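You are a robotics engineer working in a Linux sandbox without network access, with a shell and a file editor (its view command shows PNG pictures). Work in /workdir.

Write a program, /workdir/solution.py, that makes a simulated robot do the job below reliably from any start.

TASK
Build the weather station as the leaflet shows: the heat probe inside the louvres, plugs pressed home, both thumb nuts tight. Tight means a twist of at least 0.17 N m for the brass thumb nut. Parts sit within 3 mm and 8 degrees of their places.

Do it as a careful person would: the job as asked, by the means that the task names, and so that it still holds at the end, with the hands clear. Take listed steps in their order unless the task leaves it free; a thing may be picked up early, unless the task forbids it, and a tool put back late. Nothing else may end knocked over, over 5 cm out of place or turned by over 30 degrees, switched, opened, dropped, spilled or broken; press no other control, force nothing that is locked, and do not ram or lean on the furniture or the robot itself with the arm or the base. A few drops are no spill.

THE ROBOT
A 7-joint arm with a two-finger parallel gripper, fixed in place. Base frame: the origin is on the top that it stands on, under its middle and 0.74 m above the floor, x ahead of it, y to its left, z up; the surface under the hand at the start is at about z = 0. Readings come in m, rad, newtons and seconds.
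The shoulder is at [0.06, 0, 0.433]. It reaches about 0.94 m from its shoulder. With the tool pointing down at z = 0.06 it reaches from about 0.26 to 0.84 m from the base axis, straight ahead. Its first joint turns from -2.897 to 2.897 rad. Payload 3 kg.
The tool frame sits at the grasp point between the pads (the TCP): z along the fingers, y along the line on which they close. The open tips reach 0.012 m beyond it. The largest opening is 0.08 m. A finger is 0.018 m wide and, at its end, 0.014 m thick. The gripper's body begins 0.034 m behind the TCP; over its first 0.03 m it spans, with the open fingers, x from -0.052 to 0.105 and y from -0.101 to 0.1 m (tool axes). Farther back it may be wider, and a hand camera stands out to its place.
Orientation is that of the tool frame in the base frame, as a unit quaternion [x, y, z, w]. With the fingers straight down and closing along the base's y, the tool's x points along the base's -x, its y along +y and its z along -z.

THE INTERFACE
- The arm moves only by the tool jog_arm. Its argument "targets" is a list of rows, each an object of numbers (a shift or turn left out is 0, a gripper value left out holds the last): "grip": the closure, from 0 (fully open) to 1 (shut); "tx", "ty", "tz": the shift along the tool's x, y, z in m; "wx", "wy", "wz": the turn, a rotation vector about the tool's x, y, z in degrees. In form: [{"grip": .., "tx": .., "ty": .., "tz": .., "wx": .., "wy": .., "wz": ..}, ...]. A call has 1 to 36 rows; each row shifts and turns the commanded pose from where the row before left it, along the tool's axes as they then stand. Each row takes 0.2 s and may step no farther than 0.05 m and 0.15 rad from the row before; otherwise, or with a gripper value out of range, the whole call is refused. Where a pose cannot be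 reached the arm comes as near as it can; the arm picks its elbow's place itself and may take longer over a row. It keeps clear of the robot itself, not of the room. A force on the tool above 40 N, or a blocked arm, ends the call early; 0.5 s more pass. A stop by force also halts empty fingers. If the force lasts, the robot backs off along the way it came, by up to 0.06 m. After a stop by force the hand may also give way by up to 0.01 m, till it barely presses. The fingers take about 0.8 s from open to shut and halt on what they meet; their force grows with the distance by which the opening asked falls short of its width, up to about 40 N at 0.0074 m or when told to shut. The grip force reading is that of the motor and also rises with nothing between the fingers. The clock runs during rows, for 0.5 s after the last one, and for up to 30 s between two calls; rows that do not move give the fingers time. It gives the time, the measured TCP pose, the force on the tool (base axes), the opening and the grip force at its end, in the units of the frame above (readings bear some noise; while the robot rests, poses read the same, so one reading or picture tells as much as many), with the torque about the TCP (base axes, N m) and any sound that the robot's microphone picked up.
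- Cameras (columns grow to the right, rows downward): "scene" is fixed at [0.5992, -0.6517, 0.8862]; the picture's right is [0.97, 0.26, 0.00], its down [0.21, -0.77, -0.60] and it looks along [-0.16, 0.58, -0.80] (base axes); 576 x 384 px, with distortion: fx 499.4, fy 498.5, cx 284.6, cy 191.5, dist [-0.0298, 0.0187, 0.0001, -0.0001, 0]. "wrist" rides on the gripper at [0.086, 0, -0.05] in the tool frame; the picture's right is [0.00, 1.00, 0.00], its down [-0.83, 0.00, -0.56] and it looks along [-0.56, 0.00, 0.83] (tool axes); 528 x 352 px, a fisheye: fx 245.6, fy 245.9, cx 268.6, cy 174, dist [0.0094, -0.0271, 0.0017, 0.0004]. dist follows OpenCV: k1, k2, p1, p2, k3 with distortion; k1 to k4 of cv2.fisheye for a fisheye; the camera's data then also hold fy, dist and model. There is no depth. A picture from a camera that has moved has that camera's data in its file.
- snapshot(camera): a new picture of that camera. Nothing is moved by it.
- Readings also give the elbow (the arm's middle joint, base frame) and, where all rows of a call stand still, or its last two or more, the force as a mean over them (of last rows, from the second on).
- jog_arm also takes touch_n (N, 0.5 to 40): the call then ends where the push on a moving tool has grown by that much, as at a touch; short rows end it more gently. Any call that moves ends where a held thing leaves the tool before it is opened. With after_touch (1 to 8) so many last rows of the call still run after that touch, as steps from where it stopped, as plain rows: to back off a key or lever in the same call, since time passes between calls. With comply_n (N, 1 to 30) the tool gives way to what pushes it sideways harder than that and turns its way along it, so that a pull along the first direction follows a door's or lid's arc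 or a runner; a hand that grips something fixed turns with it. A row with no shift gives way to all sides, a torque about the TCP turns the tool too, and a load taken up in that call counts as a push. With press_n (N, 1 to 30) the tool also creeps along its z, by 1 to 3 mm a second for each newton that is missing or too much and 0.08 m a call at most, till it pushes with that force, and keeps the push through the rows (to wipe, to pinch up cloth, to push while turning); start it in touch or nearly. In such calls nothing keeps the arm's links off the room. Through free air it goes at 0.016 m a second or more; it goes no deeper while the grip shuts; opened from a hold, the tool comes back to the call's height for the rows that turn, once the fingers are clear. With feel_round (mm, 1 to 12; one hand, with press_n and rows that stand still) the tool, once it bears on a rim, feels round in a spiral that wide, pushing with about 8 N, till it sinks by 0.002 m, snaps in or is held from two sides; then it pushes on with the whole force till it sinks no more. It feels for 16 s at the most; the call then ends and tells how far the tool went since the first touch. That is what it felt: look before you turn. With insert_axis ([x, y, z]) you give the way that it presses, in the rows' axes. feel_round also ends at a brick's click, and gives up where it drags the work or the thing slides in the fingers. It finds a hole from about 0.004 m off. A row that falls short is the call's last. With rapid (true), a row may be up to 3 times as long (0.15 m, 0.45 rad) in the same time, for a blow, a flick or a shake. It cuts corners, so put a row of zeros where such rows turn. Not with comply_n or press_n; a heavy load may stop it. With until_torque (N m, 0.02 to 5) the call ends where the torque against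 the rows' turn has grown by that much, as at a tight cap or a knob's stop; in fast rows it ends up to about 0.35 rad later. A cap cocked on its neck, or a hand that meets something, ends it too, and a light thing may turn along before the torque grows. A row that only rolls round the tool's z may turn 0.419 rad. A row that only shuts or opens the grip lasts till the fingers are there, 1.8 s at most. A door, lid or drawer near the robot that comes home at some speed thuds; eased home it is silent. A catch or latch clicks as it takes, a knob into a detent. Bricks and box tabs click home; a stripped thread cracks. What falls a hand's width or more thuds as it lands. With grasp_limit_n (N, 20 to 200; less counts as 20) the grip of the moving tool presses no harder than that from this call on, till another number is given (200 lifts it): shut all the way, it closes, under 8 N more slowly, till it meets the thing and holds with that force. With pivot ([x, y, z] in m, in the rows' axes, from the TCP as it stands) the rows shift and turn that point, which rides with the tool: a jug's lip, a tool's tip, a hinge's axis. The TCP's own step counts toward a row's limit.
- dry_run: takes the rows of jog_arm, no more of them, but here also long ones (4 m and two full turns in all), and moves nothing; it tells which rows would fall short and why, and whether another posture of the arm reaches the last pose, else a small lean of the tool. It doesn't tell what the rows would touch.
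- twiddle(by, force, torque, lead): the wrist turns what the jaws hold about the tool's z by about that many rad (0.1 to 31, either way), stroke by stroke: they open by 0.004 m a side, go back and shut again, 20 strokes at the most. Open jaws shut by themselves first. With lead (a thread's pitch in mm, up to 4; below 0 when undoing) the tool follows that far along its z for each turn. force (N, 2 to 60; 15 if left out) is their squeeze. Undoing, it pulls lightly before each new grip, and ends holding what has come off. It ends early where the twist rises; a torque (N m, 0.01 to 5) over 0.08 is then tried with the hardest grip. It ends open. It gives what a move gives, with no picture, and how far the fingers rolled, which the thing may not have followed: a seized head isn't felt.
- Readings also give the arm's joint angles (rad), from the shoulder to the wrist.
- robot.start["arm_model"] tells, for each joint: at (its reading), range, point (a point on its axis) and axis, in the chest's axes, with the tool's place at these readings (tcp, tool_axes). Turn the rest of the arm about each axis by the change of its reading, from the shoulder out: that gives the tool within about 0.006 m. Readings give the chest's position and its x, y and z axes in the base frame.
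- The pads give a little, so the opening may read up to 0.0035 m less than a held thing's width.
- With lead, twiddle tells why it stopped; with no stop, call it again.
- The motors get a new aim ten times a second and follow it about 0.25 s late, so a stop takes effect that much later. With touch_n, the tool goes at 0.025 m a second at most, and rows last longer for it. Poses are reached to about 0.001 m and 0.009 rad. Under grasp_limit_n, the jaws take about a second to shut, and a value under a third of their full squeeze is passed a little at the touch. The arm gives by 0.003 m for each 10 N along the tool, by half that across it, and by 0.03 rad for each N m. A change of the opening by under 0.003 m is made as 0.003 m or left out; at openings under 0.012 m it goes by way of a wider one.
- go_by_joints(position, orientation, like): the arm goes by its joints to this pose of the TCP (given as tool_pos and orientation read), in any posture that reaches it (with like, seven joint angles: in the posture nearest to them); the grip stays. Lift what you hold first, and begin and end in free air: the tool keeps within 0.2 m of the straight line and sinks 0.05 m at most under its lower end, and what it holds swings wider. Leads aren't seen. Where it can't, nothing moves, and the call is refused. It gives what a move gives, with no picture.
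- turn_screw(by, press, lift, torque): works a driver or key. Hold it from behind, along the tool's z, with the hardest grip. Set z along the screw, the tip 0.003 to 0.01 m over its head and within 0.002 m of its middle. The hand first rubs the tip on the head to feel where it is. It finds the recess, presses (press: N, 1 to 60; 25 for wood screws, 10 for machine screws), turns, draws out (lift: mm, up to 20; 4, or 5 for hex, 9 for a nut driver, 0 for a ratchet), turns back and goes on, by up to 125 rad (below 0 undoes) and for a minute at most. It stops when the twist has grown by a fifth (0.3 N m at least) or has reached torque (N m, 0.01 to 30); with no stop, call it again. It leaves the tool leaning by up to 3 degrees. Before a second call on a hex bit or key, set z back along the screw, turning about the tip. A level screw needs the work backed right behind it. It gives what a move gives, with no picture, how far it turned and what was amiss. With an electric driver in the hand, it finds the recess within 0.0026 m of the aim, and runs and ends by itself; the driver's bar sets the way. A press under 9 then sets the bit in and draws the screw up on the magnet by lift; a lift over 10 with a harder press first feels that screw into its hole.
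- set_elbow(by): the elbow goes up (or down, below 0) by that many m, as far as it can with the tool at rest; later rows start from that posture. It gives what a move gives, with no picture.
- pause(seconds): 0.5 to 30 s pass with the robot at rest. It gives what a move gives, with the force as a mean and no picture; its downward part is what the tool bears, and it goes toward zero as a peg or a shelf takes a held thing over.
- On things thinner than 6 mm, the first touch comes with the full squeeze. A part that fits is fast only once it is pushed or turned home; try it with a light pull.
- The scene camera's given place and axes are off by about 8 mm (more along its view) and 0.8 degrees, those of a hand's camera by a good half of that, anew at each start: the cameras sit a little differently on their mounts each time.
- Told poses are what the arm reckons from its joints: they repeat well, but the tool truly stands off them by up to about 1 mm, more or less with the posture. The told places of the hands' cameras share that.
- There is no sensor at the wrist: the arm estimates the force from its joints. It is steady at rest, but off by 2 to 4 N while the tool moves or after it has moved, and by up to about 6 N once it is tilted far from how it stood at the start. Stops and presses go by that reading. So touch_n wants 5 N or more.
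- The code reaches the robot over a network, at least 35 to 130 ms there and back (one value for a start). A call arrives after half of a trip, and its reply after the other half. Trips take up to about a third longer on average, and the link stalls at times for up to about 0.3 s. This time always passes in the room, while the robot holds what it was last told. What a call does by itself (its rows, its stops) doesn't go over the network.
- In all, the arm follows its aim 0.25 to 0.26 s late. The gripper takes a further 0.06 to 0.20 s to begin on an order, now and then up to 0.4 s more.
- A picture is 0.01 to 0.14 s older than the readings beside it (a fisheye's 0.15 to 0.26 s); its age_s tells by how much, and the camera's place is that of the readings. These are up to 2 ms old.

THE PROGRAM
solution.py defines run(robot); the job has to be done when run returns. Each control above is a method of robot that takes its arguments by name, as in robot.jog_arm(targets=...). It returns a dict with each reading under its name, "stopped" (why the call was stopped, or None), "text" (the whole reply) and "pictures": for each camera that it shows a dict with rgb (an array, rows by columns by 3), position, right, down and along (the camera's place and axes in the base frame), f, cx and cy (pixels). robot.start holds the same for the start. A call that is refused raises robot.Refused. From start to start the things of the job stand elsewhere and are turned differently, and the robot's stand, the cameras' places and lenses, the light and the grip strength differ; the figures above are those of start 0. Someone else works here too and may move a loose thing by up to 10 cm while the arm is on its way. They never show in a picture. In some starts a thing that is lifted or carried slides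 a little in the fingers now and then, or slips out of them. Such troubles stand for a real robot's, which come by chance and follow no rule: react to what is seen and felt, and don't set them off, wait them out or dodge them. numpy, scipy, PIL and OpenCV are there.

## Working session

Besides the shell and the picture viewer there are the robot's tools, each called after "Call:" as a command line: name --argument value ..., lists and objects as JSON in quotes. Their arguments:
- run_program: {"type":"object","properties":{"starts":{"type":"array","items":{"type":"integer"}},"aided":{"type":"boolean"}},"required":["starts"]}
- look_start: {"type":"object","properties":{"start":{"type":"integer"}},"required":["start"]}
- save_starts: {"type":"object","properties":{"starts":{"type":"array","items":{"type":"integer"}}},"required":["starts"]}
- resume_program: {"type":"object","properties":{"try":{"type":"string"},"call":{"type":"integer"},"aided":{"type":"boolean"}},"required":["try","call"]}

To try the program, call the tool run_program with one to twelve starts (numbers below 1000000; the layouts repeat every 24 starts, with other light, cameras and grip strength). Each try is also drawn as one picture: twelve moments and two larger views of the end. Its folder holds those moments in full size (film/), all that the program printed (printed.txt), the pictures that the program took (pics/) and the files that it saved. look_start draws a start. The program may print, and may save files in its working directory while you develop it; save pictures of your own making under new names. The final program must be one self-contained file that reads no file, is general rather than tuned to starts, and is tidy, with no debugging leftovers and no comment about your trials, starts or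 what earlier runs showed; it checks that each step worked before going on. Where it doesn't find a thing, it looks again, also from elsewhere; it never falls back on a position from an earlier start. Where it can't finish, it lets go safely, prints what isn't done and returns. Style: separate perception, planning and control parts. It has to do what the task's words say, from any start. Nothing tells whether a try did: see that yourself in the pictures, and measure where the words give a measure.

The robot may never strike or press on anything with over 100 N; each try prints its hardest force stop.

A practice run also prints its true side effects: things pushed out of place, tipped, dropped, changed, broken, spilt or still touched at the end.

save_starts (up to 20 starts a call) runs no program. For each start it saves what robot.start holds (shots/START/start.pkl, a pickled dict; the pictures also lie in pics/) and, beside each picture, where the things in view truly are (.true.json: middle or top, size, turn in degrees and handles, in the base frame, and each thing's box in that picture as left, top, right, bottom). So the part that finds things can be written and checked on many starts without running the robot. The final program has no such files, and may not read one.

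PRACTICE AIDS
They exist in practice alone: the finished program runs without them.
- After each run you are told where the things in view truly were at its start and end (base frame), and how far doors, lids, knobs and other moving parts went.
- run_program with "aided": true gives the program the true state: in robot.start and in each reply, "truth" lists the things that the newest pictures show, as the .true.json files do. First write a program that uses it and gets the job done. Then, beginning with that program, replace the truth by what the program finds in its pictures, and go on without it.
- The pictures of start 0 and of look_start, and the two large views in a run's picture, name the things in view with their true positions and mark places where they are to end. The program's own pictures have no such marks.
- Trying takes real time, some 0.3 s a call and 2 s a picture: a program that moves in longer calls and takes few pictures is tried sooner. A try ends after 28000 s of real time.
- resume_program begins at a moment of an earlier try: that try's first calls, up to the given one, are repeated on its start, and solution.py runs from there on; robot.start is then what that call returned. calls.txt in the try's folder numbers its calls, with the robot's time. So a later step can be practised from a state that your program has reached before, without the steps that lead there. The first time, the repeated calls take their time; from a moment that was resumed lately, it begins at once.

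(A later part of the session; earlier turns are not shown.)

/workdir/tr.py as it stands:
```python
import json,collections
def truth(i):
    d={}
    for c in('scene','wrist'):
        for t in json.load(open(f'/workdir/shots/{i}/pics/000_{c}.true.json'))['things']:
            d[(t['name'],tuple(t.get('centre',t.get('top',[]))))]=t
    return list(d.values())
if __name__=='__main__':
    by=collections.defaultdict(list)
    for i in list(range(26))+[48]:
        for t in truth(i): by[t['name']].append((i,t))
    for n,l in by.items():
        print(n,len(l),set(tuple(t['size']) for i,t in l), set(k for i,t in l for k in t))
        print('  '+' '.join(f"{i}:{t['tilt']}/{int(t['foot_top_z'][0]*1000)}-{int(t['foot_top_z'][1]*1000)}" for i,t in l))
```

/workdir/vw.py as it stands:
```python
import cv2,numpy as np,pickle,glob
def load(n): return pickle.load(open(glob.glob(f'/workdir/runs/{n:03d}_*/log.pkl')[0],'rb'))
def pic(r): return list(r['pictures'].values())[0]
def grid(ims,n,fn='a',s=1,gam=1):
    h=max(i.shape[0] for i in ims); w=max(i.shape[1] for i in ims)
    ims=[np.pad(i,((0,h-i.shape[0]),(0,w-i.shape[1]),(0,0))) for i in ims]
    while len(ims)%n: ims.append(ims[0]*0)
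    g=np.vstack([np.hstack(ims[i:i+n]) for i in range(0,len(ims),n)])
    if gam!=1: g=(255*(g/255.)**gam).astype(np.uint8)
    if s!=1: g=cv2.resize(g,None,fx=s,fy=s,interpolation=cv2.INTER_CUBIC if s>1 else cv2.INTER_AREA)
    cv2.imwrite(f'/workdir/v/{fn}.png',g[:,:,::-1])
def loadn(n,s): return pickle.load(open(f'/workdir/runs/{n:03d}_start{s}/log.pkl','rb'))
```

```bash
cd /workdir && cat src/s3_vision.py
```

```text
# ======================================================================================
# Perception
# ======================================================================================

# Each paint's colour in even, white light, and how widely its brightness varies (as a logarithm).
PAINTS = {
    "mat": (110, 120, 124, 0.13), "table": (183, 172, 153, 0.13), "slate": (95, 98, 104, 0.2),
    "white": (222, 214, 203, 0.2), "black": (52, 53, 54, 0.4), "steel": (125, 121, 116, 0.55),
    "brass": (135, 107, 48, 0.45), "yellow": (158, 125, 45, 0.3), "orange": (122, 78, 50, 0.3),
    "red": (95, 35, 33, 0.3), "beige": (125, 105, 68, 0.3), "green": (50, 112, 70, 0.3),
    "blue": (52, 74, 115, 0.3), "navy": (58, 65, 98, 0.4), "purple": (97, 64, 126, 0.35),
}
DARK_LEVEL = 12.0
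EDGE_BIAS = 0.25


def tones_of(rgb):
    """Colours as the logarithms of their brightness and of two ratios between the channels."""
    logs = np.log(np.asarray(rgb, np.float32) + DARK_LEVEL)
    return logs @ np.float32([[1 / 3, 0.707, 0.408], [1 / 3, -0.707, 0.408], [1 / 3, 0, -0.816]])


def paint_match(tones, paint):
    """From 0 to 1, how well these tones suit the paint.  Glints and blur wash strong colours out."""
    *rgb, spread = PAINTS[paint]
    tone = tones_of(rgb)
    strength, (a, b) = norm(tone[1:]), unit(tone[1:])
    grain = 0.04 * spread + 1 / np.exp(tone[0])
    sigmas = np.array([spread, np.hypot(grain, min(spread, 0.3) * strength), np.hypot(grain, 0.07 * strength)])
    scaled = (tones - tone) @ np.float32(np.array([[1, 0, 0], [0, a, -b], [0, b, a]]) / sigmas)
    return np.exp(-scaled[..., 0] ** 2 / 2) / (1 + (scaled[..., 1] ** 2 + scaled[..., 2] ** 2) / 7) ** 3


def blurred(image, sigma):
    return cv2.GaussianBlur(np.asarray(image, np.float32), (0, 0), sigma)


def sample(image, pixels, method=cv2.INTER_LINEAR):
    """The image's values at a list or a table of pixels; zero outside it."""
    pixels = np.asarray(pixels, np.float32)
    if not pixels.size:
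        return np.zeros(pixels.shape[:-1] + image.shape[2:], image.dtype)
    values = cv2.remap(image, pixels.reshape(len(pixels), -1, 2), None, method)
    return values.reshape(pixels.shape[:-1] + image.shape[2:])


def doubled(directions):
    """Unit vectors at twice the angle, so that opposite directions become the same."""
    x, y = directions[..., 0], directions[..., 1]
    return np.stack([x * x - y * y, 2 * x * y], -1) / (x * x + y * y + 1e-20)[..., None]


class Camera:
    """A lens and where it sits: on the tool, or in the room if its pictures' tool pose is the identity."""

    def __init__(self, data, tool):
        self.size = np.array(data["rgb"].shape[1::-1])
        self.focus, self.middle = np.float32([data["f"], data["fy"]]), np.float32([data["cx"], data["cy"]])
        self.fisheye = data["model"] == "fisheye"
        self.bends = np.float32(data["dist"])[[3, 2, 1, 0] if self.fisheye else [4, 1, 0]]
        self.told_mount = self.mount = inverse(tool) @ self.told_pose(data)
        self.gains = np.ones(3, np.float32)

    @staticmethod
    def told_pose(data):
        pose = shift(data["position"])
        left, _, right = np.linalg.svd(np.array([data["right"], data["down"], data["along"]]).T)
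        pose[:3, :3] = left @ right
        return pose

    def bent(self, angles):
        slopes = angles if self.fisheye else np.tan(np.minimum(angles, 1.2))
        return slopes * (1 + slopes ** 2 * np.polyval(self.bends, np.minimum(slopes ** 2, 2)))

    def pixels(self, points):
        across = np.sqrt(points[..., 0] ** 2 + points[..., 1] ** 2) + 1e-12
        scale = self.bent(np.arctan2(across, points[..., 2])) / across
        return points[..., :2] * scale[..., None] * self.focus + self.middle

    @cached_property
    def rays(self):
        flat = (np.stack(np.meshgrid(*map(np.arange, self.size)), -1) - self.middle) / self.focus
        table = np.linspace(0, 1.4, 500)
        angles = np.interp(norm(flat), self.bent(table), table)[..., None]
        return np.float32(np.concatenate([unit(flat) * np.sin(angles), np.cos(angles)], -1))


class Picture:
    """One picture and the maps of colours and edges that are drawn from it."""

    def __init__(self, camera, data, gap=None):
        self.camera, self.rgb, self.gap = camera, data["rgb"], gap
        self.tool = camera.told_pose(data) @ inverse(camera.told_mount)
        self.mat = None
        self.paint_maps = {}

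    @property
    def pose(self):
        return self.tool @ self.camera.mount

    def pixels(self, points):
        return self.camera.pixels(apply(inverse(self.pose).astype(points.dtype), points))

    def covered(self, shape, pose):
        """A mask of the pixels that a shape in this pose fills."""
        view, rays = inverse(pose) @ self.pose, self.camera.rays[1::3, 1::3]
        hidden = shape.hides(view[:3, 3], apply(view, 2 * rays.reshape(-1, 3)))
        return cv2.resize(np.uint8(hidden).reshape(rays.shape[:2]), tuple(self.camera.size)) > 0

    @cached_property
    def usable(self):
        """1 where the picture shows the room, 0 on the robot and outside the lens's circle."""
        mask = (self.camera.rays[..., 2] > np.cos(1.04)) & ~self.covered(STAND.shape, np.eye(4))
        if self.gap is not None:
            mask &= ~self.covered(Shape(hand_shape(round(self.gap / MM)).solids[:7]), self.tool)
        return np.float32(cv2.erode(np.uint8(mask), np.ones((7, 7)), borderValue=0))

    @cached_property
    def sharp(self):
        return blurred(self.rgb, 0.6)

    @cached_property
    def grain(self):
        """The usual step between neighbouring pixels where there is no edge."""
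        return max(np.median(norm(self.sharp[:, 1:] - self.sharp[:, :-1])[self.usable[:, 1:] > 0]), 1.0)

    @cached_property
    def edge_map(self):
        """The doubled direction of the edge at each pixel, as long as the edge is distinct."""
        smooth = blurred(self.rgb, 0.9)
        right, down = (cv2.Sobel(smooth, -1, *order, scale=1 / 8) for order in ((1, 0), (0, 1)))
        rr, rd, dd = (np.einsum("ijk,ijk->ij", a, b) for a, b in ((right, right), (right, down), (down, down)))
        scale = np.maximum(rr + dd, 0.5 * cv2.dilate(rr + dd, np.ones((3, 3)))) + 6 + self.grain ** 2
        return np.stack([dd - rr, -2 * rd], -1) * (self.usable / scale)[..., None]

    @cached_property
    def soft_edge_map(self):
        return blurred(self.edge_map, 1.6)

    def grounds(self):
        """Masks of where the mat and the table would show if nothing lay on them."""
        pose = np.float32(inverse(self.mat.pose) @ self.pose)
        rays = self.camera.rays @ pose[:3, :3].T
        spots = pose[:2, 3] + rays[..., :2] * ((pose[2, 3] - MAT_TOP / 2) / np.maximum(-rays[..., 2:], 1e-3))
        outside = np.maximum(np.abs(spots[..., 0]) - MAT_SIZE[0] / 2, np.abs(spots[..., 1]) - MAT_SIZE[1] / 2)
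        in_front = (spots[..., 1] < 0) & (np.abs(spots[..., 0]) < MAT_SIZE[0] / 2) & (outside < 0.2)
        return {"mat": outside < 6 * MM, "table": outside > -6 * MM, "open table": (outside > 0) & in_front}

    @cached_property
    def tones(self):
        """The tones with the colour cast and the broad shadows taken out."""
        tones = tones_of(blurred(self.rgb, 1.0) * self.camera.gains)
        grounds = self.grounds()
        on_mat, on_table = (grounds[name][::4, ::4] for name in ("mat", "open table"))
        excess = tones[::4, ::4] - np.where(on_mat[..., None], *tones_of([PAINTS["mat"][:3], PAINTS["table"][:3]]))
        plain = np.exp(-(norm(excess[..., 1:]) / 0.03) ** 2) * self.usable[::4, ::4] * (0.2 + (on_mat | on_table))
        light = np.sum(plain * excess[..., 0]) / (plain.sum() + 1e-6)
        for sigma, tolerance in ((12, 0.6), (6, 0.3), (4, 0.2)):
            weight = plain * np.exp(-((excess[..., 0] - light) / tolerance) ** 2)
            light = light + blurred(weight * (excess[..., 0] - light), sigma) / (blurred(weight, sigma) + 0.02)
        tones[..., 0] -= cv2.resize(np.float32(light), tuple(self.camera.size))
        return tones

    @cached_property
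    def ground_match(self):
        grounds = self.grounds()
        return np.maximum(*(paint_match(self.tones, name) * grounds[name] for name in ("mat", "table")))

    def paint_map(self, paint):
        """From 1 where a pixel surely shows this paint to -1 where it surely does not."""
        if paint not in self.paint_maps:
            match = paint_match(self.tones, paint)
            self.paint_maps[paint] = (2.1 * match / (match + 2 * self.ground_match + 0.05) - 1) * self.usable
        return self.paint_maps[paint]


def balance_colours(picture):
    """Sets the camera's gains so that mat and table show in their known colours."""
    grounds, smooth = picture.grounds(), blurred(picture.rgb, 1.5)
    fair = (picture.usable > 0) & (smooth.max(-1) < 245)
    ratios = np.vstack([np.log(PAINTS[paint][:3] / (smooth[grounds[name] & fair] + 1))
                        for paint, name in (("mat", "mat"), ("table", "open table"))])
    casts = ratios - ratios.mean(1, keepdims=True)
    cast = np.median(casts, 0)
    for _ in range(5):
        cast = np.average(casts, 0, np.exp(-(norm(casts - cast) / 0.025) ** 2))
    picture.camera.gains = np.float32(np.exp(cast + np.median(ratios.mean(1))))


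def find_mat(pictures):
    """The mat, as the oblong on the table that is bluer than what lies around it, or None."""
    cell, count = 8 * MM, 280
    ticks = (np.arange(count) - count / 2) * cell
    table = np.stack(np.meshgrid(ticks, ticks, [MAT_TOP]), -1)[:, :, 0]
    blueness = np.zeros((count, count), np.float32)
    for picture in pictures:
        logs = np.log(blurred(picture.rgb, 1.5) + 2)
        blue = logs[..., 2] - logs[..., 0]
        blue -= np.percentile(blue[picture.usable > 0], 40)
        blueness += sample(np.float32(np.clip((blue - 0.12) / 0.1, -1, 1) * picture.usable), picture.pixels(table))
    blueness = np.clip(blueness, -1, 1)
    best, mat = 0.2, None
    for heading in np.arange(0, 180, 1.5):
        spun = cv2.warpAffine(blueness, cv2.getRotationMatrix2D((count / 2, count / 2), heading, 1), (count, count))
        _, score, _, (column, row) = cv2.minMaxLoc(cv2.blur(spun, tuple(np.int32(MAT_SIZE / cell) | 1)))
        if score > best:
            facing = turn(Z * np.pi * (ticks[row] < 0))
            best, mat = score, Thing(MAT, turn(Z * heading * DEG) @ shift(ticks[column], ticks[row], 0) @ facing)
    return mat


class Sight:
    """The edges and the skin of a thing that one picture should show, with other things in the way."""

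    def __init__(self, thing, picture, others=()):
        self.thing, self.picture = thing, picture
        eye, centre = picture.pose[:3, 3], thing.centre
        self.eye = apply(inverse(thing.pose), eye)
        offsets = np.reshape([other.centre - eye for other in others], (-1, 3))
        aside = norm(np.cross(offsets, unit(centre - eye)))
        self.others = [other for other, gap in zip(others, aside) if gap < other.shape.radius + thing.shape.radius]

    def unhidden(self, columns):
        room = apply(self.thing.pose, columns[0])
        shown = np.flatnonzero(sample(self.picture.usable, self.picture.pixels(room)) > 0.9)
        for other in self.others:
            back = inverse(other.pose)
            shown = shown[~other.shape.hides(apply(back, self.picture.pose[:3, 3]), apply(back, room[shown]))]
        return [column[shown] for column in columns]

    @cached_property
    def marks(self):
        return self.unhidden(self.thing.shape.marks_seen(self.eye))

    @cached_property
    def patches(self):
        return self.unhidden(self.thing.shape.patches_seen(self.eye, 150))

    def pixels(self, poses, points):
        seen = np.float32(inverse(self.picture.pose) @ poses)
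        return self.picture.camera.pixels(np.float32(points) @ seen[:, :3, :3].transpose(0, 2, 1) + seen[:, None, :3, 3])

    @cached_property
    def length(self):
        """The length of the edges in view, in pixels."""
        points, spans, _ = self.marks
        poses = self.thing.pose[None]
        return float(norm(self.pixels(poses, points + spans) - self.pixels(poses, points)).sum())

    def edge_likeness(self, poses, soft=False):
        points, spans, _ = (column[::len(column) // 200 + 1] for column in self.marks)
        pixels = self.pixels(poses, points)
        stretches = self.pixels(poses, points + spans) - pixels
        found = sample(self.picture.soft_edge_map if soft else self.picture.edge_map, pixels)
        lengths = norm(stretches)
        return np.einsum("nmi,nmi,nm->n", found, doubled(stretches), lengths) / (lengths.sum(1) + 1)

    def paint_likeness(self, poses):
        points, paints, weights = self.patches
        pixels = self.pixels(poses, points)
        return sum((sample(self.picture.paint_map(paint), pixels[:, paints == paint]) @ weights[paints == paint]
                    for paint in np.unique(paints)), np.zeros(len(poses))) / (weights.sum() + 0.5)

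    def edge_misses(self, reach):
        """For each mark: how far off the nearest edge is (px), a weight, and how the mark moves across itself.

        It moves with the six ways to nudge the pose, with a swelling outline and with bright areas that spread.
        """
        picture, pose = self.picture, self.thing.pose
        points, spans, outward = self.marks
        pixels, ahead, *probes = picture.pixels(apply(pose, [points, points + spans] + [
            points + 1e-5 * axis for axis in (X, Y, Z)]))
        along = unit(ahead - pixels)
        across = along[:, ::-1] * [-1, 1]
        offsets = np.arange(-reach - 1, reach + 1.1, 0.5)
        line = pixels[:, None] + offsets[:, None] * across[:, None]
        profile = sum(sample(picture.sharp, line + side * along[:, None], cv2.INTER_CUBIC) for side in (-1.2, 0, 1.2))
        changes = (profile[:, 2:] - profile[:, :-2]) / 3
        steps = norm(changes)
        before, step, after = steps[:, :-2], steps[:, 1:-1], steps[:, 2:]
        appeal = ((step >= before) & (step > after) & (step > 1.5 + picture.grain)) * step / (step + 10)
        appeal = appeal * np.exp(-0.5 * (offsets[2:-2] / (0.6 * reach)) ** 2)
        best = np.arange(len(points)), appeal.argmax(1)
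        before, step, after = before[best], step[best], after[best]
        misses = offsets[2:-2][best[1]] + np.clip(0.25 * (after - before) / (2 * step - before - after + 1e-6), -1, 1)
        weights = (appeal[best] > 0) * step ** 2 / (step ** 2 + 64) * np.minimum(norm(ahead - pixels) / 3, 1)
        slopes = np.stack([np.sum((probe - pixels) * across, 1) / 1e-5 for probe in probes], 1)
        return misses, weights, np.c_[slopes, np.cross(points - self.thing.shape.centre, slopes),
                                      np.sign(np.sum(slopes * outward, 1)), np.sign(changes[:, 1:-1][best].sum(1))]

    def equations(self, reach):
        """The normal equations for the nudge that lays the marks on the picture's edges."""
        misses, weights, slopes = self.edge_misses(reach)
        weighted = slopes * (4 * weights / (1 + (misses / (0.25 * reach)) ** 2))[:, None]
        system = weighted.T @ np.c_[slopes, misses]
        system -= system[:, 6:8] @ np.linalg.solve(system[6:, 6:8] + np.eye(2) / EDGE_BIAS ** 2, system[6:])
        return system[:6, :6], system[:6, 8]


def sights_of(thing, pictures, others=()):
    sights = [Sight(thing, picture, others) for picture in pictures]
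    return [sight for sight in sights if sight.length > 15]


def likeness(thing, pictures, others=()):
    """How well the pictures bear out the thing's edges and its paints: each up to 1, less if little of it shows."""
    sights, poses = sights_of(thing, pictures, others), thing.pose[None]
    total = sum((sight.length * np.r_[sight.edge_likeness(poses), sight.paint_likeness(poses)] for sight in sights),
                np.zeros(2))
    return total / np.hypot(sum(sight.length for sight in sights), 150)


def doubt(shifts, turns):
    """Standard errors of a pose, as a matrix whose columns are independent ways to be wrong."""
    return np.diag(np.r_[np.broadcast_to(shifts, 3) * MM, np.broadcast_to(turns, 3) * DEG])


def climb(thing, pictures, spread, others=(), rounds=4, tries=200):
    """Shakes a rough pose within the spread and keeps what looks most like the pictures."""
    chance, centre = np.random.default_rng(0), thing.shape.centre
    for number in range(rounds):
        steps = chance.normal(size=(tries, spread.shape[1])) @ spread.T * 0.65 ** number
        steps[0] = 0
        poses = np.tile(np.eye(4), (tries, 1, 1))
        poses[:, :3, :3] = Rotation.from_rotvec(steps[:, 3:]).as_matrix()
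        poses[:, :3, 3] = centre + steps[:, :3] - poses[:, :3, :3] @ centre
        poses = thing.pose @ poses
        scores = np.zeros(tries)
        for sight in sights_of(thing, pictures, others):
            scores += sight.length * (sight.edge_likeness(poses, soft=True) + 0.3 * sight.paint_likeness(poses))
        thing = thing.at(poses[scores.argmax()])
    return thing


def fit(thing, pictures, spread, others=(), reaches=(5, 4, 3, 2, 2), expected=None):
    """Lays the thing's edges on those in the pictures, given that it is within the spread of its expected pose."""
    expected, centre = thing.pose if expected is None else expected, thing.shape.centre
    stiffness = np.linalg.inv(spread @ spread.T)
    for reach in reaches:
        matrix, pull = stiffness.copy(), -stiffness @ step_between(expected, thing.pose, centre)
        for sight in sights_of(thing, pictures, others):
            more_matrix, more_pull = sight.equations(reach)
            matrix, pull = matrix + more_matrix, pull + more_pull
        thing = thing.at(nudged(thing.pose, np.linalg.solve(matrix, pull), centre))
    return thing


def calibrate(camera, things, pictures):
    """Corrects the camera's mount so that all pictures agree about where the things are.

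    Each thing is first fitted to each picture alone.  Then the mount, the things' poses and a
    small error of the arm for each picture are chosen to explain those fits.
    """
    records = []
    for (view, picture), (index, thing) in itertools.product(enumerate(pictures), enumerate(things)):
        others = [other for other in things if other is not thing]
        if in_view(thing, picture) > 0.8:
            alone = climb(thing, [picture], doubt(4, 0.7), others, rounds=5)
            alone = fit(alone, [picture], doubt(8, 2), others)
            if likeness(alone, [picture], others)[0] > 0.35:
                root = np.linalg.cholesky(Sight(alone, picture, others).equations(2)[0] + np.eye(6)).T
                records.append((view, index, inverse(picture.pose) @ alone.pose, root))

    def unpacked(values):
        steps = values.reshape(-1, 6)
        return (nudged(camera.told_mount, steps[0], 0 * X),
                [nudged(thing.pose, step, thing.shape.centre) for thing, step in zip(things, steps[1:])],
                [nudged(picture.tool, step, 0 * X) for picture, step in zip(pictures, steps[1 + len(things):])])

    def residuals(values):
        mount, poses, tools = unpacked(values)
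        return np.concatenate([values / sigmas] + [
            root @ step_between(tools[view] @ mount @ seen, poses[index], things[index].shape.centre)
            for view, index, seen, root in records])

    sigmas = np.concatenate([doubt(5, 0.6).diagonal()] + [doubt(20, 5).diagonal()] * len(things)
                            + [doubt(0.25, 0.04).diagonal()] * len(pictures))
    camera.mount, poses, _ = unpacked(least_squares(residuals, 0 * sigmas, x_scale=sigmas, loss="soft_l1").x)
    for thing, pose in zip(things, poses):
        thing.pose = pose
    return len(records)


def in_view(thing, picture):
    """The share of the thing that lies in the picture's usable part."""
    return sample(picture.usable, picture.pixels(apply(thing.pose, thing.shape.cloud[::7]))).mean()


class Ballot:
    """Pools what pictures say about each small cell of the space over a piece of the table.

    A cell keeps its paint or its edge only if the pictures agree about it, which they do on real
    surfaces.  Stencils of a part that are slid through the cells then tell where it may lie.
    """
    CELL = np.array([3, 3, 7]) * MM
    CHANNELS = [paint for paint in PAINTS if paint not in ("mat", "table")] + ["edge along", "edge aslant"]

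    def __init__(self, pictures, frame, half_size, lifts=1):
        self.pictures, self.lifts = pictures, lifts
        self.frame = frame @ shift(-half_size[0], -half_size[1], MAT_TOP)
        self.counts = np.r_[np.int32(2 * np.asarray(half_size) / self.CELL[:2]), 9 + lifts]
        indices = np.indices(self.counts).reshape(3, self.counts[0], -1).transpose(1, 2, 0)
        self.cells = np.float32(apply(self.frame, indices * self.CELL))
        self.votes = np.zeros((len(self.CHANNELS),) + self.cells.shape[:2], np.float32)
        total = 0.2
        for picture in pictures:
            pixels = picture.pixels(self.cells)
            weight = np.minimum(0.25 / norm(self.cells - np.float32(picture.pose[:3, 3])), 1.3) ** 3
            for votes, paint in zip(self.votes, self.CHANNELS[:-2]):
                votes += weight * sample(picture.paint_map(paint), pixels)
            edges = sample(picture.soft_edge_map, pixels)
            x, y = (way.reshape(pixels.shape) for way in np.gradient(pixels.reshape(*self.counts, 2), axis=(0, 1)))
            for votes, (way, cross) in zip(self.votes[-2:], ((x, y), (x + y, x - y))):
                votes += weight * np.einsum("ijk,ijk->ij", edges, doubled(way) - doubled(cross)) / 2
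            total = total + weight * sample(picture.usable, pixels)
        self.votes /= total

    def strike_out(self, thing):
        """Takes back the votes that a known thing accounts for."""
        rows, columns = np.nonzero(norm(self.cells - np.float32(thing.centre)) < thing.shape.radius + 4 * MM)
        inside = thing.shape.distance(apply(inverse(thing.pose), self.cells[rows, columns])) < 4 * MM
        self.votes[:-2, rows[inside], columns[inside]] = -0.3
        self.votes[-2:, rows[inside], columns[inside]] = 0

    @classmethod
    @lru_cache(maxsize=100)
    def stencils(cls, kind, group, number):
        """For each heading of a part that rests in this way: its pose, and cells, channels and weights to look at."""
        shape, lying = kind.shape, kind.rests[group][number]
        foot = apply(lying, shape.corners)[:, 2].min() + 2 * MM
        lying = shift(-apply(lying, shape.centre) * [1, 1, 0] - Z * foot) @ lying
        eye = apply(inverse(lying), [0.01, 0.02, 50])
        skin, paints, _ = shape.patches_seen(eye, 160, least=-0.1)
        marks, spans, _ = shape.marks_seen(eye)
        lengths = np.cumsum(norm(spans @ lying[:2, :3].T))
        chosen = np.searchsorted(lengths, np.linspace(0, lengths[-1], 70, endpoint=False))
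        names, which, counts = np.unique(paints, return_inverse=True, return_counts=True)
        channels = np.r_[np.array([cls.CHANNELS.index(name) for name in names])[which],
                         len(cls.CHANNELS) - np.repeat([2, 1], len(chosen))]
        shares = counts[which] ** -0.5
        sweep = 2 * np.pi / (kind.symmetry if abs(lying[2, 2]) > 0.999 else 1)
        stencils = []
        for heading in np.linspace(0, sweep, int(sweep * shape.radius / (4 * MM)) + 1, endpoint=False):
            pose = turn(Z * heading) @ lying
            cells = np.int32(np.round(apply(pose, np.vstack([skin, marks[chosen], marks[chosen]])) / cls.CELL))
            ways = doubled(spans[chosen] @ pose[:2, :3].T).T.ravel()
            weights = np.float32(np.r_[0.6 * shares / shares.sum(), 2 * ways / len(chosen)])
            stencils.append((pose, cells, channels, weights))
        return stencils

    def offsets(self, cells, channels):
        across, along, layers = self.counts
        return ((channels * across + cells[:, 0]) * along + cells[:, 1]) * layers + np.clip(cells[:, 2], 0, 9)

    def tally(self, spots, offsets, weights):
        return self.votes.take(np.int32(spots)[:, None] + np.int32(offsets), mode="clip") @ weights

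    def guesses(self, kind, group, count):
        """The likeliest poses of a part of this kind that rests in one of these ways, unlike each other."""
        rim = int(0.8 * kind.shape.radius / self.CELL[0])
        spots = np.arange(self.counts.prod()).reshape(self.counts)[rim:-rim, rim:-rim, :self.lifts].ravel()
        rests = [self.stencils(kind, group, number) for number in range(len(kind.rests[group]))]

        def likeliest(spots, stencils, keep):
            _, cells, channels, weights = map(np.concatenate, zip(*stencils))
            few = np.random.default_rng(0).permutation(len(cells))[:300]
            return spots[np.argsort(-self.tally(spots, self.offsets(cells[few], channels[few]), weights[few]))[:keep]]

        spots = likeliest(spots, sum(rests, []), 6000) if rests else spots
        entries, guesses = [], []
        for stencils in rests:
            likely = likeliest(spots, stencils, 1200)
            for pose, cells, channels, weights in stencils:
                scores = self.tally(likely, self.offsets(cells, channels), weights)
                entries += [(scores[k], likely[k], pose) for k in np.argsort(-scores)[:200 // len(stencils) + 3]]
        for _, spot, pose in sorted(entries, key=lambda entry: -entry[0])[:200]:
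            pose = self.frame @ shift(np.unravel_index(spot, self.counts) * self.CELL) @ pose
            if all(guess.off(pose) > 9 * MM + 0.1 * kind.shape.radius for guess in guesses):
                guesses.append(Thing(kind, pose))
                if len(guesses) == count:
                    break
        return guesses


def heights_over_ground(points, overhang):
    """For points in the mat's frame, with the mat taken to be so much larger."""
    return points[:, 2] - MAT_TOP * np.all(np.abs(points[:, :2]) < MAT_SIZE / 2 + overhang, 1)


def height_over_ground(thing, mat):
    return heights_over_ground(apply(inverse(mat.pose) @ thing.pose, thing.shape.corners), -2 * MM).min()


def overlap(thing, others):
    """The share of a thing's skin that would lie in or on other things."""
    points = apply(thing.pose, thing.shape.cloud)
    return sum(np.mean(other.shape.distance(apply(inverse(other.pose), points)) < 0.5 * MM) for other in others
               if norm(other.centre - thing.centre) < other.shape.radius + thing.shape.radius)


def nearest_pictures(thing, pictures, count=4):
    showing = [picture for picture in pictures if in_view(thing, picture) > 0.6]
    return sorted(showing, key=lambda picture: norm(picture.pose[:3, 3] - thing.centre))[:count]


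def merit(thing, pictures, others):
    """How believable a find is: it has to look right, and not sink into the ground or into other things."""
    edges, paints = likeness(thing, pictures, others)
    sunk = max(-height_over_ground(thing, pictures[0].mat) / MM - 3, 0)
    return edges * (1 + 0.5 * paints) + 0.1 * paints - 2 * max(overlap(thing, others) - 0.2, 0) - 0.05 * sunk


def slack(thing, settled=False):
    """How far off a guess tends to be.  If the thing has settled on level ground, its tilt is known."""
    swing = min(5 * MM / thing.shape.radius / DEG, 12)
    spread = doubt((2, 2, 1), (0.2, 0.2, swing)) if settled else doubt(2, swing)
    return np.kron(np.eye(2), thing.pose[:3, :3].T) @ spread


def sharpen(thing, pictures, others, settled=False):
    """The pose that a rough guess comes to when it is fitted to the pictures."""
    spread = slack(thing, settled)
    return fit(climb(thing, pictures, spread, others), pictures, 2 * spread, others, (4, 3, 2, 2), thing.pose)


def find(kind, ballot, others, groups=("upright", "stable", "leaning")):
    """The best match in the ballot for a part of this kind, and its merit; plainer ways to lie are preferred."""
    rough, finds = [], [(0, None)]
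    for group in groups:
        settled = group in ("upright", "stable")
        for guess in ballot.guesses(kind, group, 6):
            height = height_over_ground(guess, ballot.pictures[0].mat)
            guess.pose[2, 3] -= height * (height < 6 * MM)
            pictures = nearest_pictures(guess, ballot.pictures)
            if pictures and overlap(guess, others) < 0.4:
                guess = climb(guess, pictures, slack(guess, settled), others, rounds=2, tries=100)
                rough.append((merit(guess, pictures, others) + 0.1 * (not settled), guess, pictures, settled))
    for _, thing, pictures, settled in sorted(rough, key=lambda entry: -entry[0])[:4]:
        for level in (True, False)[not settled:]:
            thing = sharpen(thing, pictures, others, level)
            oddness = 0.03 * (not level) + 0.03 * (tilt_of(thing.pose) > 45 * DEG)
            finds.append((merit(thing, pictures, others) - oddness, thing))
    return max(finds, key=lambda entry: entry[0])
```

```bash
cd /workdir && cat src/s4_plan.py && cat dv.py && cat t.py
```

```text
# ======================================================================================
# Planning
# ======================================================================================

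DOWN = np.diag([-1.0, 1, -1, 1])
PAD_MIDDLE = 2.5 * MM
FAR = 20 * MM
RELEASE = 7 * MM
DROP_COST = 1 / (80 * MM)


class Setback(Exception):
    """A step has not worked; the job may try it again."""


def lean_of(tool):
    return np.pi - tilt_of(tool)


def split_turn(tool):
    """The tool's heading if it pointed straight down, and the least turn that leans it from there."""
    lean = turn_onto(-Z, tool[:3, 2])
    return heading_of(inverse(lean) @ tool @ DOWN), rotvec_of(lean)


def even_steps(poses, length, angle):
    """The way through the poses, without the first one, in steps no longer than these."""
    steps = []
    for a, b in zip(poses, poses[1:]):
        count = int(max(norm(b[:3, 3] - a[:3, 3]) / length, angle_between(a, b) / angle)) + 1
        steps += [blend(a, b, (k + 1) / count) for k in range(count)]
    return steps


class Kinematics:
    """The arm's chain of joints, used to foresee whether and how comfortably poses are reached."""

    def __init__(self, start):
        model, chest = start["arm_model"], np.array(start["chest position"])
        self.zero, self.limits = np.array(model["at"]), np.array(model["range"]).T
        self.points, self.axes = np.array(model["point"]) + chest, unit(model["axis"])
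        self.tool = shift(model["tcp"] + chest)
        self.tool[:3, :3] = Rotation.from_matrix(np.transpose(model["tool_axes"])).as_matrix()
        self.shoulder = self.points[0]
        self.twists = np.zeros((7, 4, 4))
        self.twists[:, :3, :3] = np.cross(np.eye(3), self.axes[:, None])
        self.twists[:, :3, 3] = np.cross(self.points, self.axes)

    def forward(self, joints):
        """For rows of joint angles: the tool's pose, and a point on each joint's axis and its direction."""
        angles = (joints - self.zero)[..., None, None]
        links = np.eye(4) + np.sin(angles) * self.twists + (1 - np.cos(angles)) * (self.twists @ self.twists)
        for joint in range(1, 7):
            links[:, joint] = links[:, joint - 1] @ links[:, joint]
        turned_points, axes = (np.einsum("njab,jb->nja", links[..., :3, :3], rows) for rows in (self.points, self.axes))
        return links[:, 6] @ self.tool, turned_points + links[..., :3, 3], axes

    def solve(self, tools, joints, rounds):
        """Moves rows of joint angles the shortest way to the poses; gives them and how far they fall short."""
        for _ in range(rounds):
            poses, points, axes = self.forward(joints)
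            turns = Rotation.from_matrix(tools[:, :3, :3] @ poses[:, :3, :3].transpose(0, 2, 1)).as_rotvec()
            errors = np.hstack([tools[:, :3, 3] - poses[:, :3, 3], 0.3 * turns])
            if norm(errors).max() < 0.3 * MM:
                break
            rates = np.concatenate([np.cross(axes, poses[:, None, :3, 3] - points), 0.3 * axes], 2)
            steps = (rates @ np.linalg.solve(rates.transpose(0, 2, 1) @ rates + 5e-4 * np.eye(6), errors[..., None]))[..., 0]
            steps *= 0.3 / np.maximum(np.abs(steps).max(1, keepdims=True), 0.3)
            joints = np.clip(joints + steps, self.limits[0] + 0.06, self.limits[1] - 0.06)
        return joints, norm(errors)

    def bearing(self, point):
        return np.arctan2(point[1] - self.shoulder[1], point[0] - self.shoulder[0])

    def distance(self, point):
        return norm(point[:2] - self.shoulder[:2])

    def strains(self, tools, room):
        """For each pose how awkward it is to reach; infinite if it is out of reach."""
        tools, middle = np.array(tools), self.limits[:, 6].mean()
        seeds = [[self.bearing(tool[:3, 3]), 0.4, 0, 2.2, 0, 0.6,
                  middle + wrap(self.bearing(tool[:3, 3]) - split_turn(tool)[0] - middle)] for tool in tools]
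        joints, short = self.solve(tools, np.array(seeds), 50)
        margins = np.minimum(joints - self.limits[0], self.limits[1] - joints)
        stretch = np.exp((0.55 - joints[:, 3]) / 0.15)
        strain = 2 * (np.exp(-margins / 0.14).sum(1) + stretch) + 0.1 * (joints[:, 2] ** 2 + joints[:, 4] ** 2)
        return np.where((short < MM) & self.forearm_clear(joints, room), strain + 0.02 * joints[:, 6] ** 2, np.inf)

    def forearm_clear(self, joints, room):
        points = self.forward(joints)[1]
        beads = points[:, 5, None] + np.linspace(0, 1, 7)[:, None] * (points[:, 3] - points[:, 5])[:, None]
        return np.minimum(room.tree.query(beads, distance_upper_bound=0.1)[0], beads[..., 2]).min(1) > 0.085

    def follows(self, tools, joints, room):
        """Whether the arm can pass through these poses from this posture."""
        postures = [joints[None]]
        for tool in tools:
            joints, short = self.solve(tool[None], postures[-1], 25)
            if short[0] > MM:
                return False
            postures.append(joints)
        return self.forearm_clear(np.vstack(postures)[len(postures) // 4:], room).all()


class Room:
    """The things that the hand and its load have to keep clear of."""

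    def __init__(self, mat, things):
        self.mat = mat
        self.points = np.vstack([apply(thing.pose, thing.shape.cloud) for thing in things])
        self.tree = cKDTree(self.points)
        self.columns = np.float32(self.points.T.copy())

    def gaps(self, shape, pose):
        """How far each solid of a shape in this pose is from the things and the ground, up to FAR."""
        def within(columns, corners):
            low, high = np.float32(corners.min(0) - FAR), np.float32(corners.max(0) + FAR)
            for axis in (2, 1, 0):
                columns = columns.compress((columns[axis] > low[axis]) & (columns[axis] < high[axis]), 1)
            return columns

        back, on_mat = np.float32(inverse(pose)), inverse(self.mat.pose) @ pose
        near = within(back[:3, :3] @ self.columns + back[:3, 3:], shape.corners)
        return np.array([min(solid.distance(within(near, solid.corners).T).min(initial=FAR) if near.size else FAR,
                             heights_over_ground(apply(on_mat, solid.corners), 3 * MM).min())
                         for solid in shape.solids])

    def clearance(self, tool, gap, held=None):
        least = self.gaps(hand_shape(round(gap / MM)), tool).min()
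        return min(least, self.gaps(held.shape, tool @ held.pose).min()) if held else least

    def crowding(self, tool, gap, way):
        """What it costs to bring the hand to this pose from that way; infinite if it would touch."""
        hand, gaps = hand_shape(round(gap / MM)), FAR
        for back in (0, 10, 25, 50):
            gaps = np.minimum(gaps, self.gaps(hand, shift(way * back * MM) @ tool))
            if gaps.min() < 0.8 * MM:
                return np.inf
        return 1.5 * np.exp(-gaps[:6].min() / (2 * MM)) + 3 * np.exp(-gaps[6:].min() / (4 * MM))


@dataclass(frozen=True, eq=False)
class Grasp:
    """The tool's pose in a part's frame, and the part's width between the pads."""
    tool: np.ndarray
    width: float
    cost: float


@dataclass(frozen=True, eq=False)
class Transfer:
    """How a part is taken and how it is set down.  It is let go this much over its goal."""
    grasp: Grasp
    opening: float
    goal: np.ndarray
    drop: float
    cost: float


@lru_cache(maxsize=None)
def grasps_of(kind):
    grasps = []
    for pinch in kind.pinches:
        hands = [hand_shape(pinch.width + spare) for spare in (1.4, 12)]
        for heading, flip, pitch in itertools.product(pinch.headings, (-90, 90), range(-180, 180, 10)):
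            tool = (shift(np.array(pinch.point) * MM) @ turn(Z * (heading + flip) * DEG) @ turn(Y * pitch * DEG)
                    @ DOWN @ shift(-Z * PAD_MIDDLE))
            cloud = apply(inverse(tool), kind.shape.cloud)
            gaps = np.min([[solid.distance(cloud).min() for solid in hand.solids[:10]] for hand in hands], 0)
            if gaps[:2].min() > 0.3 * MM and gaps[2:].min() > 2 * MM:
                grasps.append(Grasp(tool, pinch.width * MM, pinch.cost + np.exp(-gaps[2:].min() / (3 * MM))))
    return grasps


def lean_cost(tool):
    """A leaning tool is worse than an upright one, above all with the camera on its low side."""
    return 0.3 * (lean_of(tool) / (30 * DEG)) ** 2 + 2.5 * min(tool[2, 0], 0) ** 2


def plan_transfers(thing, goals, room, kinematics, drops=(0,)):
    """Ways to take the thing and to set it down in one of the goal poses, best first."""
    def key(tool, width):
        return np.int32(np.round(np.r_[tool.ravel(), width] * 2000 + 0.123)).tobytes()

    def taking(tool, width):
        return min((room.crowding(tool, width + spare, -tool[:3, 2]) + extra, width + spare)
                   for spare, extra in ((12 * MM, 0), (6 * MM, 0.4)))

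    def setting(tool, width):
        best = (np.inf, 0)
        for drop in drops:
            if drop * DROP_COST < best[0]:
                best = min(best, (room.crowding(shift(Z * drop) @ tool, width + RELEASE, Z) + drop * DROP_COST, drop))
        return best

    def rated(pairs, rate):
        unique = {key(*pair): pair for pair in pairs if lean_of(pair[0]) < 92 * DEG}
        ratings = {name: rate(*pair) for name, pair in unique.items()}
        names = [name for name in unique if ratings[name][0] < np.inf]
        strains = kinematics.strains([unique[name][0] for name in names], room) if names else []
        return {name: (ratings[name][0] + strain + lean_cost(unique[name][0]), ratings[name][1])
                for name, strain in zip(names, strains) if strain < np.inf}

    takes = rated([(thing.pose @ grasp.tool, grasp.width) for grasp in grasps_of(thing.kind)], taking)
    grasps = [grasp for grasp in grasps_of(thing.kind) if key(thing.pose @ grasp.tool, grasp.width) in takes]
    sets = rated([(goal @ grasp.tool, grasp.width) for grasp in grasps for goal in goals], setting)
    transfers = []
    for grasp in grasps:
        take_cost, opening = takes[key(thing.pose @ grasp.tool, grasp.width)]
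        for goal in goals:
            set_cost, drop = sets.get(key(goal @ grasp.tool, grasp.width), (np.inf, 0))
            if set_cost < np.inf:
                transfers.append(Transfer(grasp, opening, goal, drop, grasp.cost + take_cost + set_cost))
    return sorted(transfers, key=lambda transfer: transfer.cost)


def plan_route(start, end, joints, gap, held, room, kinematics):
    """Poses that lead from start to end with hand and load in the clear, or None."""
    def clear(poses, margin):
        return all(room.clearance(pose, gap, held) > margin for pose in even_steps(poses, 15 * MM, 0.15))

    def reachable(poses):
        return kinematics.follows(even_steps(poses, 50 * MM, 0.25), joints, room)

    def raised(tool, height):
        distance = kinematics.distance(tool[:3, 3])
        rise = max(height - tool[2, 3], 0)
        outward = np.clip(np.clip(distance, 0.3, 0.72) - distance, -rise, rise)
        return shift(turn(Z * kinematics.bearing(tool[:3, 3]))[:3, :3] @ [outward, 0, rise]) @ tool

    def swing(a, b, extra_turns):
        ends = [np.r_[kinematics.bearing(tool[:3, 3]), kinematics.distance(tool[:3, 3]), tool[2, 3],
                      np.hstack(split_turn(tool))] for tool in (a, b)]
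        ends[1][3] = ends[0][3] + wrap(ends[1][3] - ends[0][3]) + extra_turns * 2 * np.pi
        return [shift(kinematics.shoulder * [1, 1, 0] + [distance * np.cos(bearing), distance * np.sin(bearing), z])
                @ turn(lean) @ turn(Z * heading) @ DOWN for bearing, distance, z, heading, *lean
                in np.linspace(*ends, 2 + int(np.abs(ends[1] - ends[0])[[0, 3]] @ [2, 1]))]

    margins = [min(room.clearance(pose, gap, held) - MM, 12 * MM) for pose in (start, end)]
    if norm(end[:3, 3] - start[:3, 3]) < 0.12 and angle_between(start, end) < 0.7:
        if clear([start, end], min(margins)) and reachable([start, end]):
            return [end]
    for height in np.arange(0.09, 0.42, 0.025):
        up, over = raised(start, height), raised(end, height)
        if clear([start, up], min(margins[0], MM)) and clear([over, end], min(margins[1], MM)):
            for extra_turns in (0, -1, 1):
                way = swing(up, over, extra_turns)
                if clear(way, 15 * MM) and reachable([start] + way + [end]):
                    return way + [end]
    return None


def viewpoint(camera, target, heading, dip, distance):
    """The tool pose from which the camera looks at the target along this heading, so steeply down."""
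    along = np.array([np.cos(heading) * np.cos(dip), np.sin(heading) * np.cos(dip), -np.sin(dip)])
    right = np.array([-np.sin(heading), np.cos(heading), 0])
    eye = shift(target - along * distance)
    eye[:3, :3] = np.c_[right, np.cross(along, right), along]
    return eye @ inverse(camera.mount)


def plan_views(camera, target, swing, dip, distance, room, kinematics):
    """Free and reachable tool poses near the wanted view, best first.  The swing counts from the arm's bearing."""
    changes = np.array(list(itertools.product((0, -25, 25), (0, -12, 12, -24, 24, 36), (0, 0.04, 0.09, 0.16))))
    tools = [viewpoint(camera, target, kinematics.bearing(target) + (swing + more_swing) * DEG,
                       (dip + more_dip) * DEG, distance + more) for more_swing, more_dip, more in changes]
    costs = kinematics.strains(tools, room) + np.abs(changes) @ [0.012, 0.015, 8]
    return (tools[k] for k in np.argsort(costs) if costs[k] < np.inf and room.clearance(tools[k], 0.08) > 18 * MM)
import os; os.environ['OPENBLAS_NUM_THREADS']='1'
import glob,time,pickle,sys
for f in sorted(glob.glob('/workdir/src/s[0-9]*.py')): exec(compile(open(f).read(),f,'exec'))
from vw import load,loadn,pic,grid
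import tr
np.set_printoptions(suppress=True,linewidth=170,precision=3)
NAMES={'purple cell pack':CELL,'screen louvre':LOUVRE,'screen roof':ROOF,'cup wheel':CUP_WHEEL,'wind vane':VANE,'heat probe':PROBE,'smoke sniffer':SNIFFER,'logger board':LOGGER,'radio module':RADIO,'brass thumb nut':NUT,'cross arm':CROSS_ARM,'stub aerial':AERIAL,'solar panel':SOLAR}
def toolof(r):
    T=shift(r['tool_pos']); T[:3,:3]=Rotation.from_quat(r['orientation']).as_matrix(); return T
def tframe(T):
    hp=[t for t in T if t['name']=='heat probe'][0]
    return shift(hp['centre'][0],hp['centre'][1],0)@turn(Z*hp['yaw']*DEG)
def alltruth(L):
    d={}
    for r in L:
        for t in r.get('truth',[]): d[(t['name'],tuple(t.get('centre',[])))]=t
    return list(d.values())
def tthing(t):
    k=NAMES[t['name']]; P=turn(Z*t['yaw']*DEG); return Thing(k,placed(P,t['centre']-apply(P,k.shape.centre)))
def overlay(p,things,others=(),size=360,pad=12,whole=False,gam=0.7):
    if whole: s=size; M=np.array([[s,0,(s-1)/2],[0,s,(s-1)/2]],float); sz=tuple(np.int32(p.camera.size*s))
    else:
        al=np.clip(np.vstack([p.pixels(apply(t.pose,t.shape.corners)) for t in things[:1]]),0,p.camera.size)
        c=(al.min(0)+al.max(0))/2; s=-size/((al.max(0)-al.min(0)).max()+2*pad); M=np.array([[s,0,size/2-s*c[0]],[0,s,size/2-s*c[1]]]); sz=(size,size)
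    im=cv2.warpAffine(p.rgb,M,sz,flags=cv2.INTER_CUBIC); im=(255*(im/255.)**gam).astype(np.uint8)
    for i,t in enumerate(things):
        uv=p.pixels(apply(t.pose,Sight(t,p,[o for o in list(things)+list(others) if o is not t]).marks[0]))
        for q in uv*s+M[:,2]: cv2.circle(im,(int(q[0]*8),int(q[1]*8)),5,(0,255,255) if i==0 or whole else (255,0,255),-1,cv2.LINE_AA,3)
    return im
def label(im,t,y=12): cv2.putText(im,t,(2,y),0,0.42,(255,0,0),1,cv2.LINE_AA); return im
def survey10(s):
    L=loadn(10,s); cam=Camera(pic(L[0]),toolof(L[0]['last'])); c=pickle.load(open('/workdir/cal10.pkl','rb'))[s]
    cam.mount,cam.gains=c[:2]; P=[Picture(cam,pic(r),0.08) for r in L]; T=alltruth(L); F=tframe(T)
    mat=Thing(MAT,F@shift(-0.15,0.115,0))
    for p in P: p.mat=mat
    return P,mat,Thing(BASE,c[3][0][1]),T
def ortho(P,T,ra,rb,z,s=2,st=20,a=X,b=Y,n=Z,power=6):
    u,v=np.meshgrid(np.arange(*ra,1/s),np.arange(*rb,1/s)); W=apply(T,(u[...,None]*a+v[...,None]*b+z*n)*MM); acc=0; ws=1e-9
    for p in P:
        q=p.pixels(W); w=(sample(p.usable,q)*(0.25/norm(W-p.pose[:3,3]))**power)[...,None]; acc=acc+w*sample(p.rgb,q,cv2.INTER_CUBIC); ws=ws+w
    im=(255*(acc/ws/255.)**0.7).astype(np.uint8); g=im.copy()
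    for x in range(ra[0],ra[1],st): cv2.line(g,(int((x-ra[0])*s),0),(int((x-ra[0])*s),3000),(255,0,0))
    for x in range(rb[0],rb[1],st): cv2.line(g,(0,int((x-rb[0])*s)),(3000,int((x-rb[0])*s)),(255,0,0))
    im=cv2.addWeighted(im,.8,g,.2,0)
    for x in range(ra[0],ra[1],st): cv2.putText(im,str(x),(int((x-ra[0])*s),12),0,0.36,(255,255,0))
    for x in range(rb[0],rb[1],st): cv2.putText(im,str(x),(0,int((x-rb[0])*s)),0,0.36,(255,255,0))
    return im

def against(t,T):
    c=[u for u in T if NAMES.get(u['name']) is t.kind]
    if not c: return 'no truth'
    u=min(c,key=lambda u:norm(t.centre-u['centre'])); z=apply(t.pose,t.shape.corners)[:,2]
    return f"d={((t.centre-u['centre'])*1000).round(1)} yaw {wrap(heading_of(t.pose)/DEG-u['yaw'],360/t.kind.symmetry):.1f} tilt {tilt_of(t.pose)/DEG:.1f}/{u['tilt']} foot {(z.min()-u['foot_top_z'][0])*1000:.1f}"
ORDER=[ROOF]+[LOUVRE]*5+[CELL,LOGGER,SOLAR,PROBE,VANE,NUT,NUT,CROSS_ARM,CUP_WHEEL,AERIAL,SNIFFER,RADIO]
from dv import *
s=int(sys.argv[1])
P,mat,base,T=survey10(s); kin=Kinematics(pickle.load(open(f'runs/010_start{s}/start.pkl','rb')))
K=[Thing(k,mat.pose) for k in(HOLDERS,LEAFLET,BIN,SHIRT)]+[Thing(STAND,np.eye(4)),base]
loose=[tthing(t) for t in T if t['name'] in NAMES and t['name'] not in('stub aerial','solar panel')]+[Thing(AERIAL,mat.pose@shift(.09,-.122,.007)),Thing(SOLAR,mat.pose@shift(.282,-.005,.007))]
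for t in loose: t.pose[2,3]-=min(height_over_ground(t,mat),0)
ST=[(SNIFFER,(0,-43,8),0),(PROBE,(0,0,9),0),(LOGGER,(80,-20,10),0),(CELL,(122,-24,8),0),(RADIO,(80,-20,27.1),0)]+[(LOUVRE,(0,0,20+15*k),0) for k in range(5)]+[(ROOF,(0,0,95),0),(NUT,(-36,0,110),0),(NUT,(36,0,110),0),(SOLAR,(122,36,9),0),(AERIAL,(76,40,9),0),(CROSS_ARM,(0,0,111),0),(VANE,(46,0,158),180),(CUP_WHEEL,(-46,0,158),0)]
for k,at,yaw in ST:
    t=[t for t in loose if t.kind is k][0]; loose.remove(t); seat=base.pose@shift(np.array(at)*MM)@turn(Z*yaw*DEG); t0=time.time(); grasps_of(k); t1=time.time()
    room=Room(mat,K+loose); tr_=plan_transfers(t,[seat@w for w in k.twins],room,kin,np.arange(0,0.07,0.01) if k is LOUVRE else (0,))
    if tr_:
        b=tr_[0]; g=inverse(base.pose)@b.goal@b.grasp.tool; hs=hand_shape(round((b.grasp.width+RELEASE)/MM)); gp=room.gaps(hs,shift(Z*b.drop)@b.goal@b.grasp.tool)
        print(k.name,len(tr_),f'cost {b.cost:.2f} w {b.grasp.width} head {split_turn(g)[0]/DEG:.0f} pitch {np.arcsin(g[2,0])/DEG:.0f} at',(apply(b.grasp.tool,Z*PAD_MIDDLE)/MM).round(),'drop',b.drop,'gaps',(gp[:6].min()*1000).round(1),(gp[6:].min()*1000).round(1),f'{t1-t0:.1f}s {time.time()-t1:.1f}s')
    else: print(k.name,'none')
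    K.append(Thing(k,seat))
```

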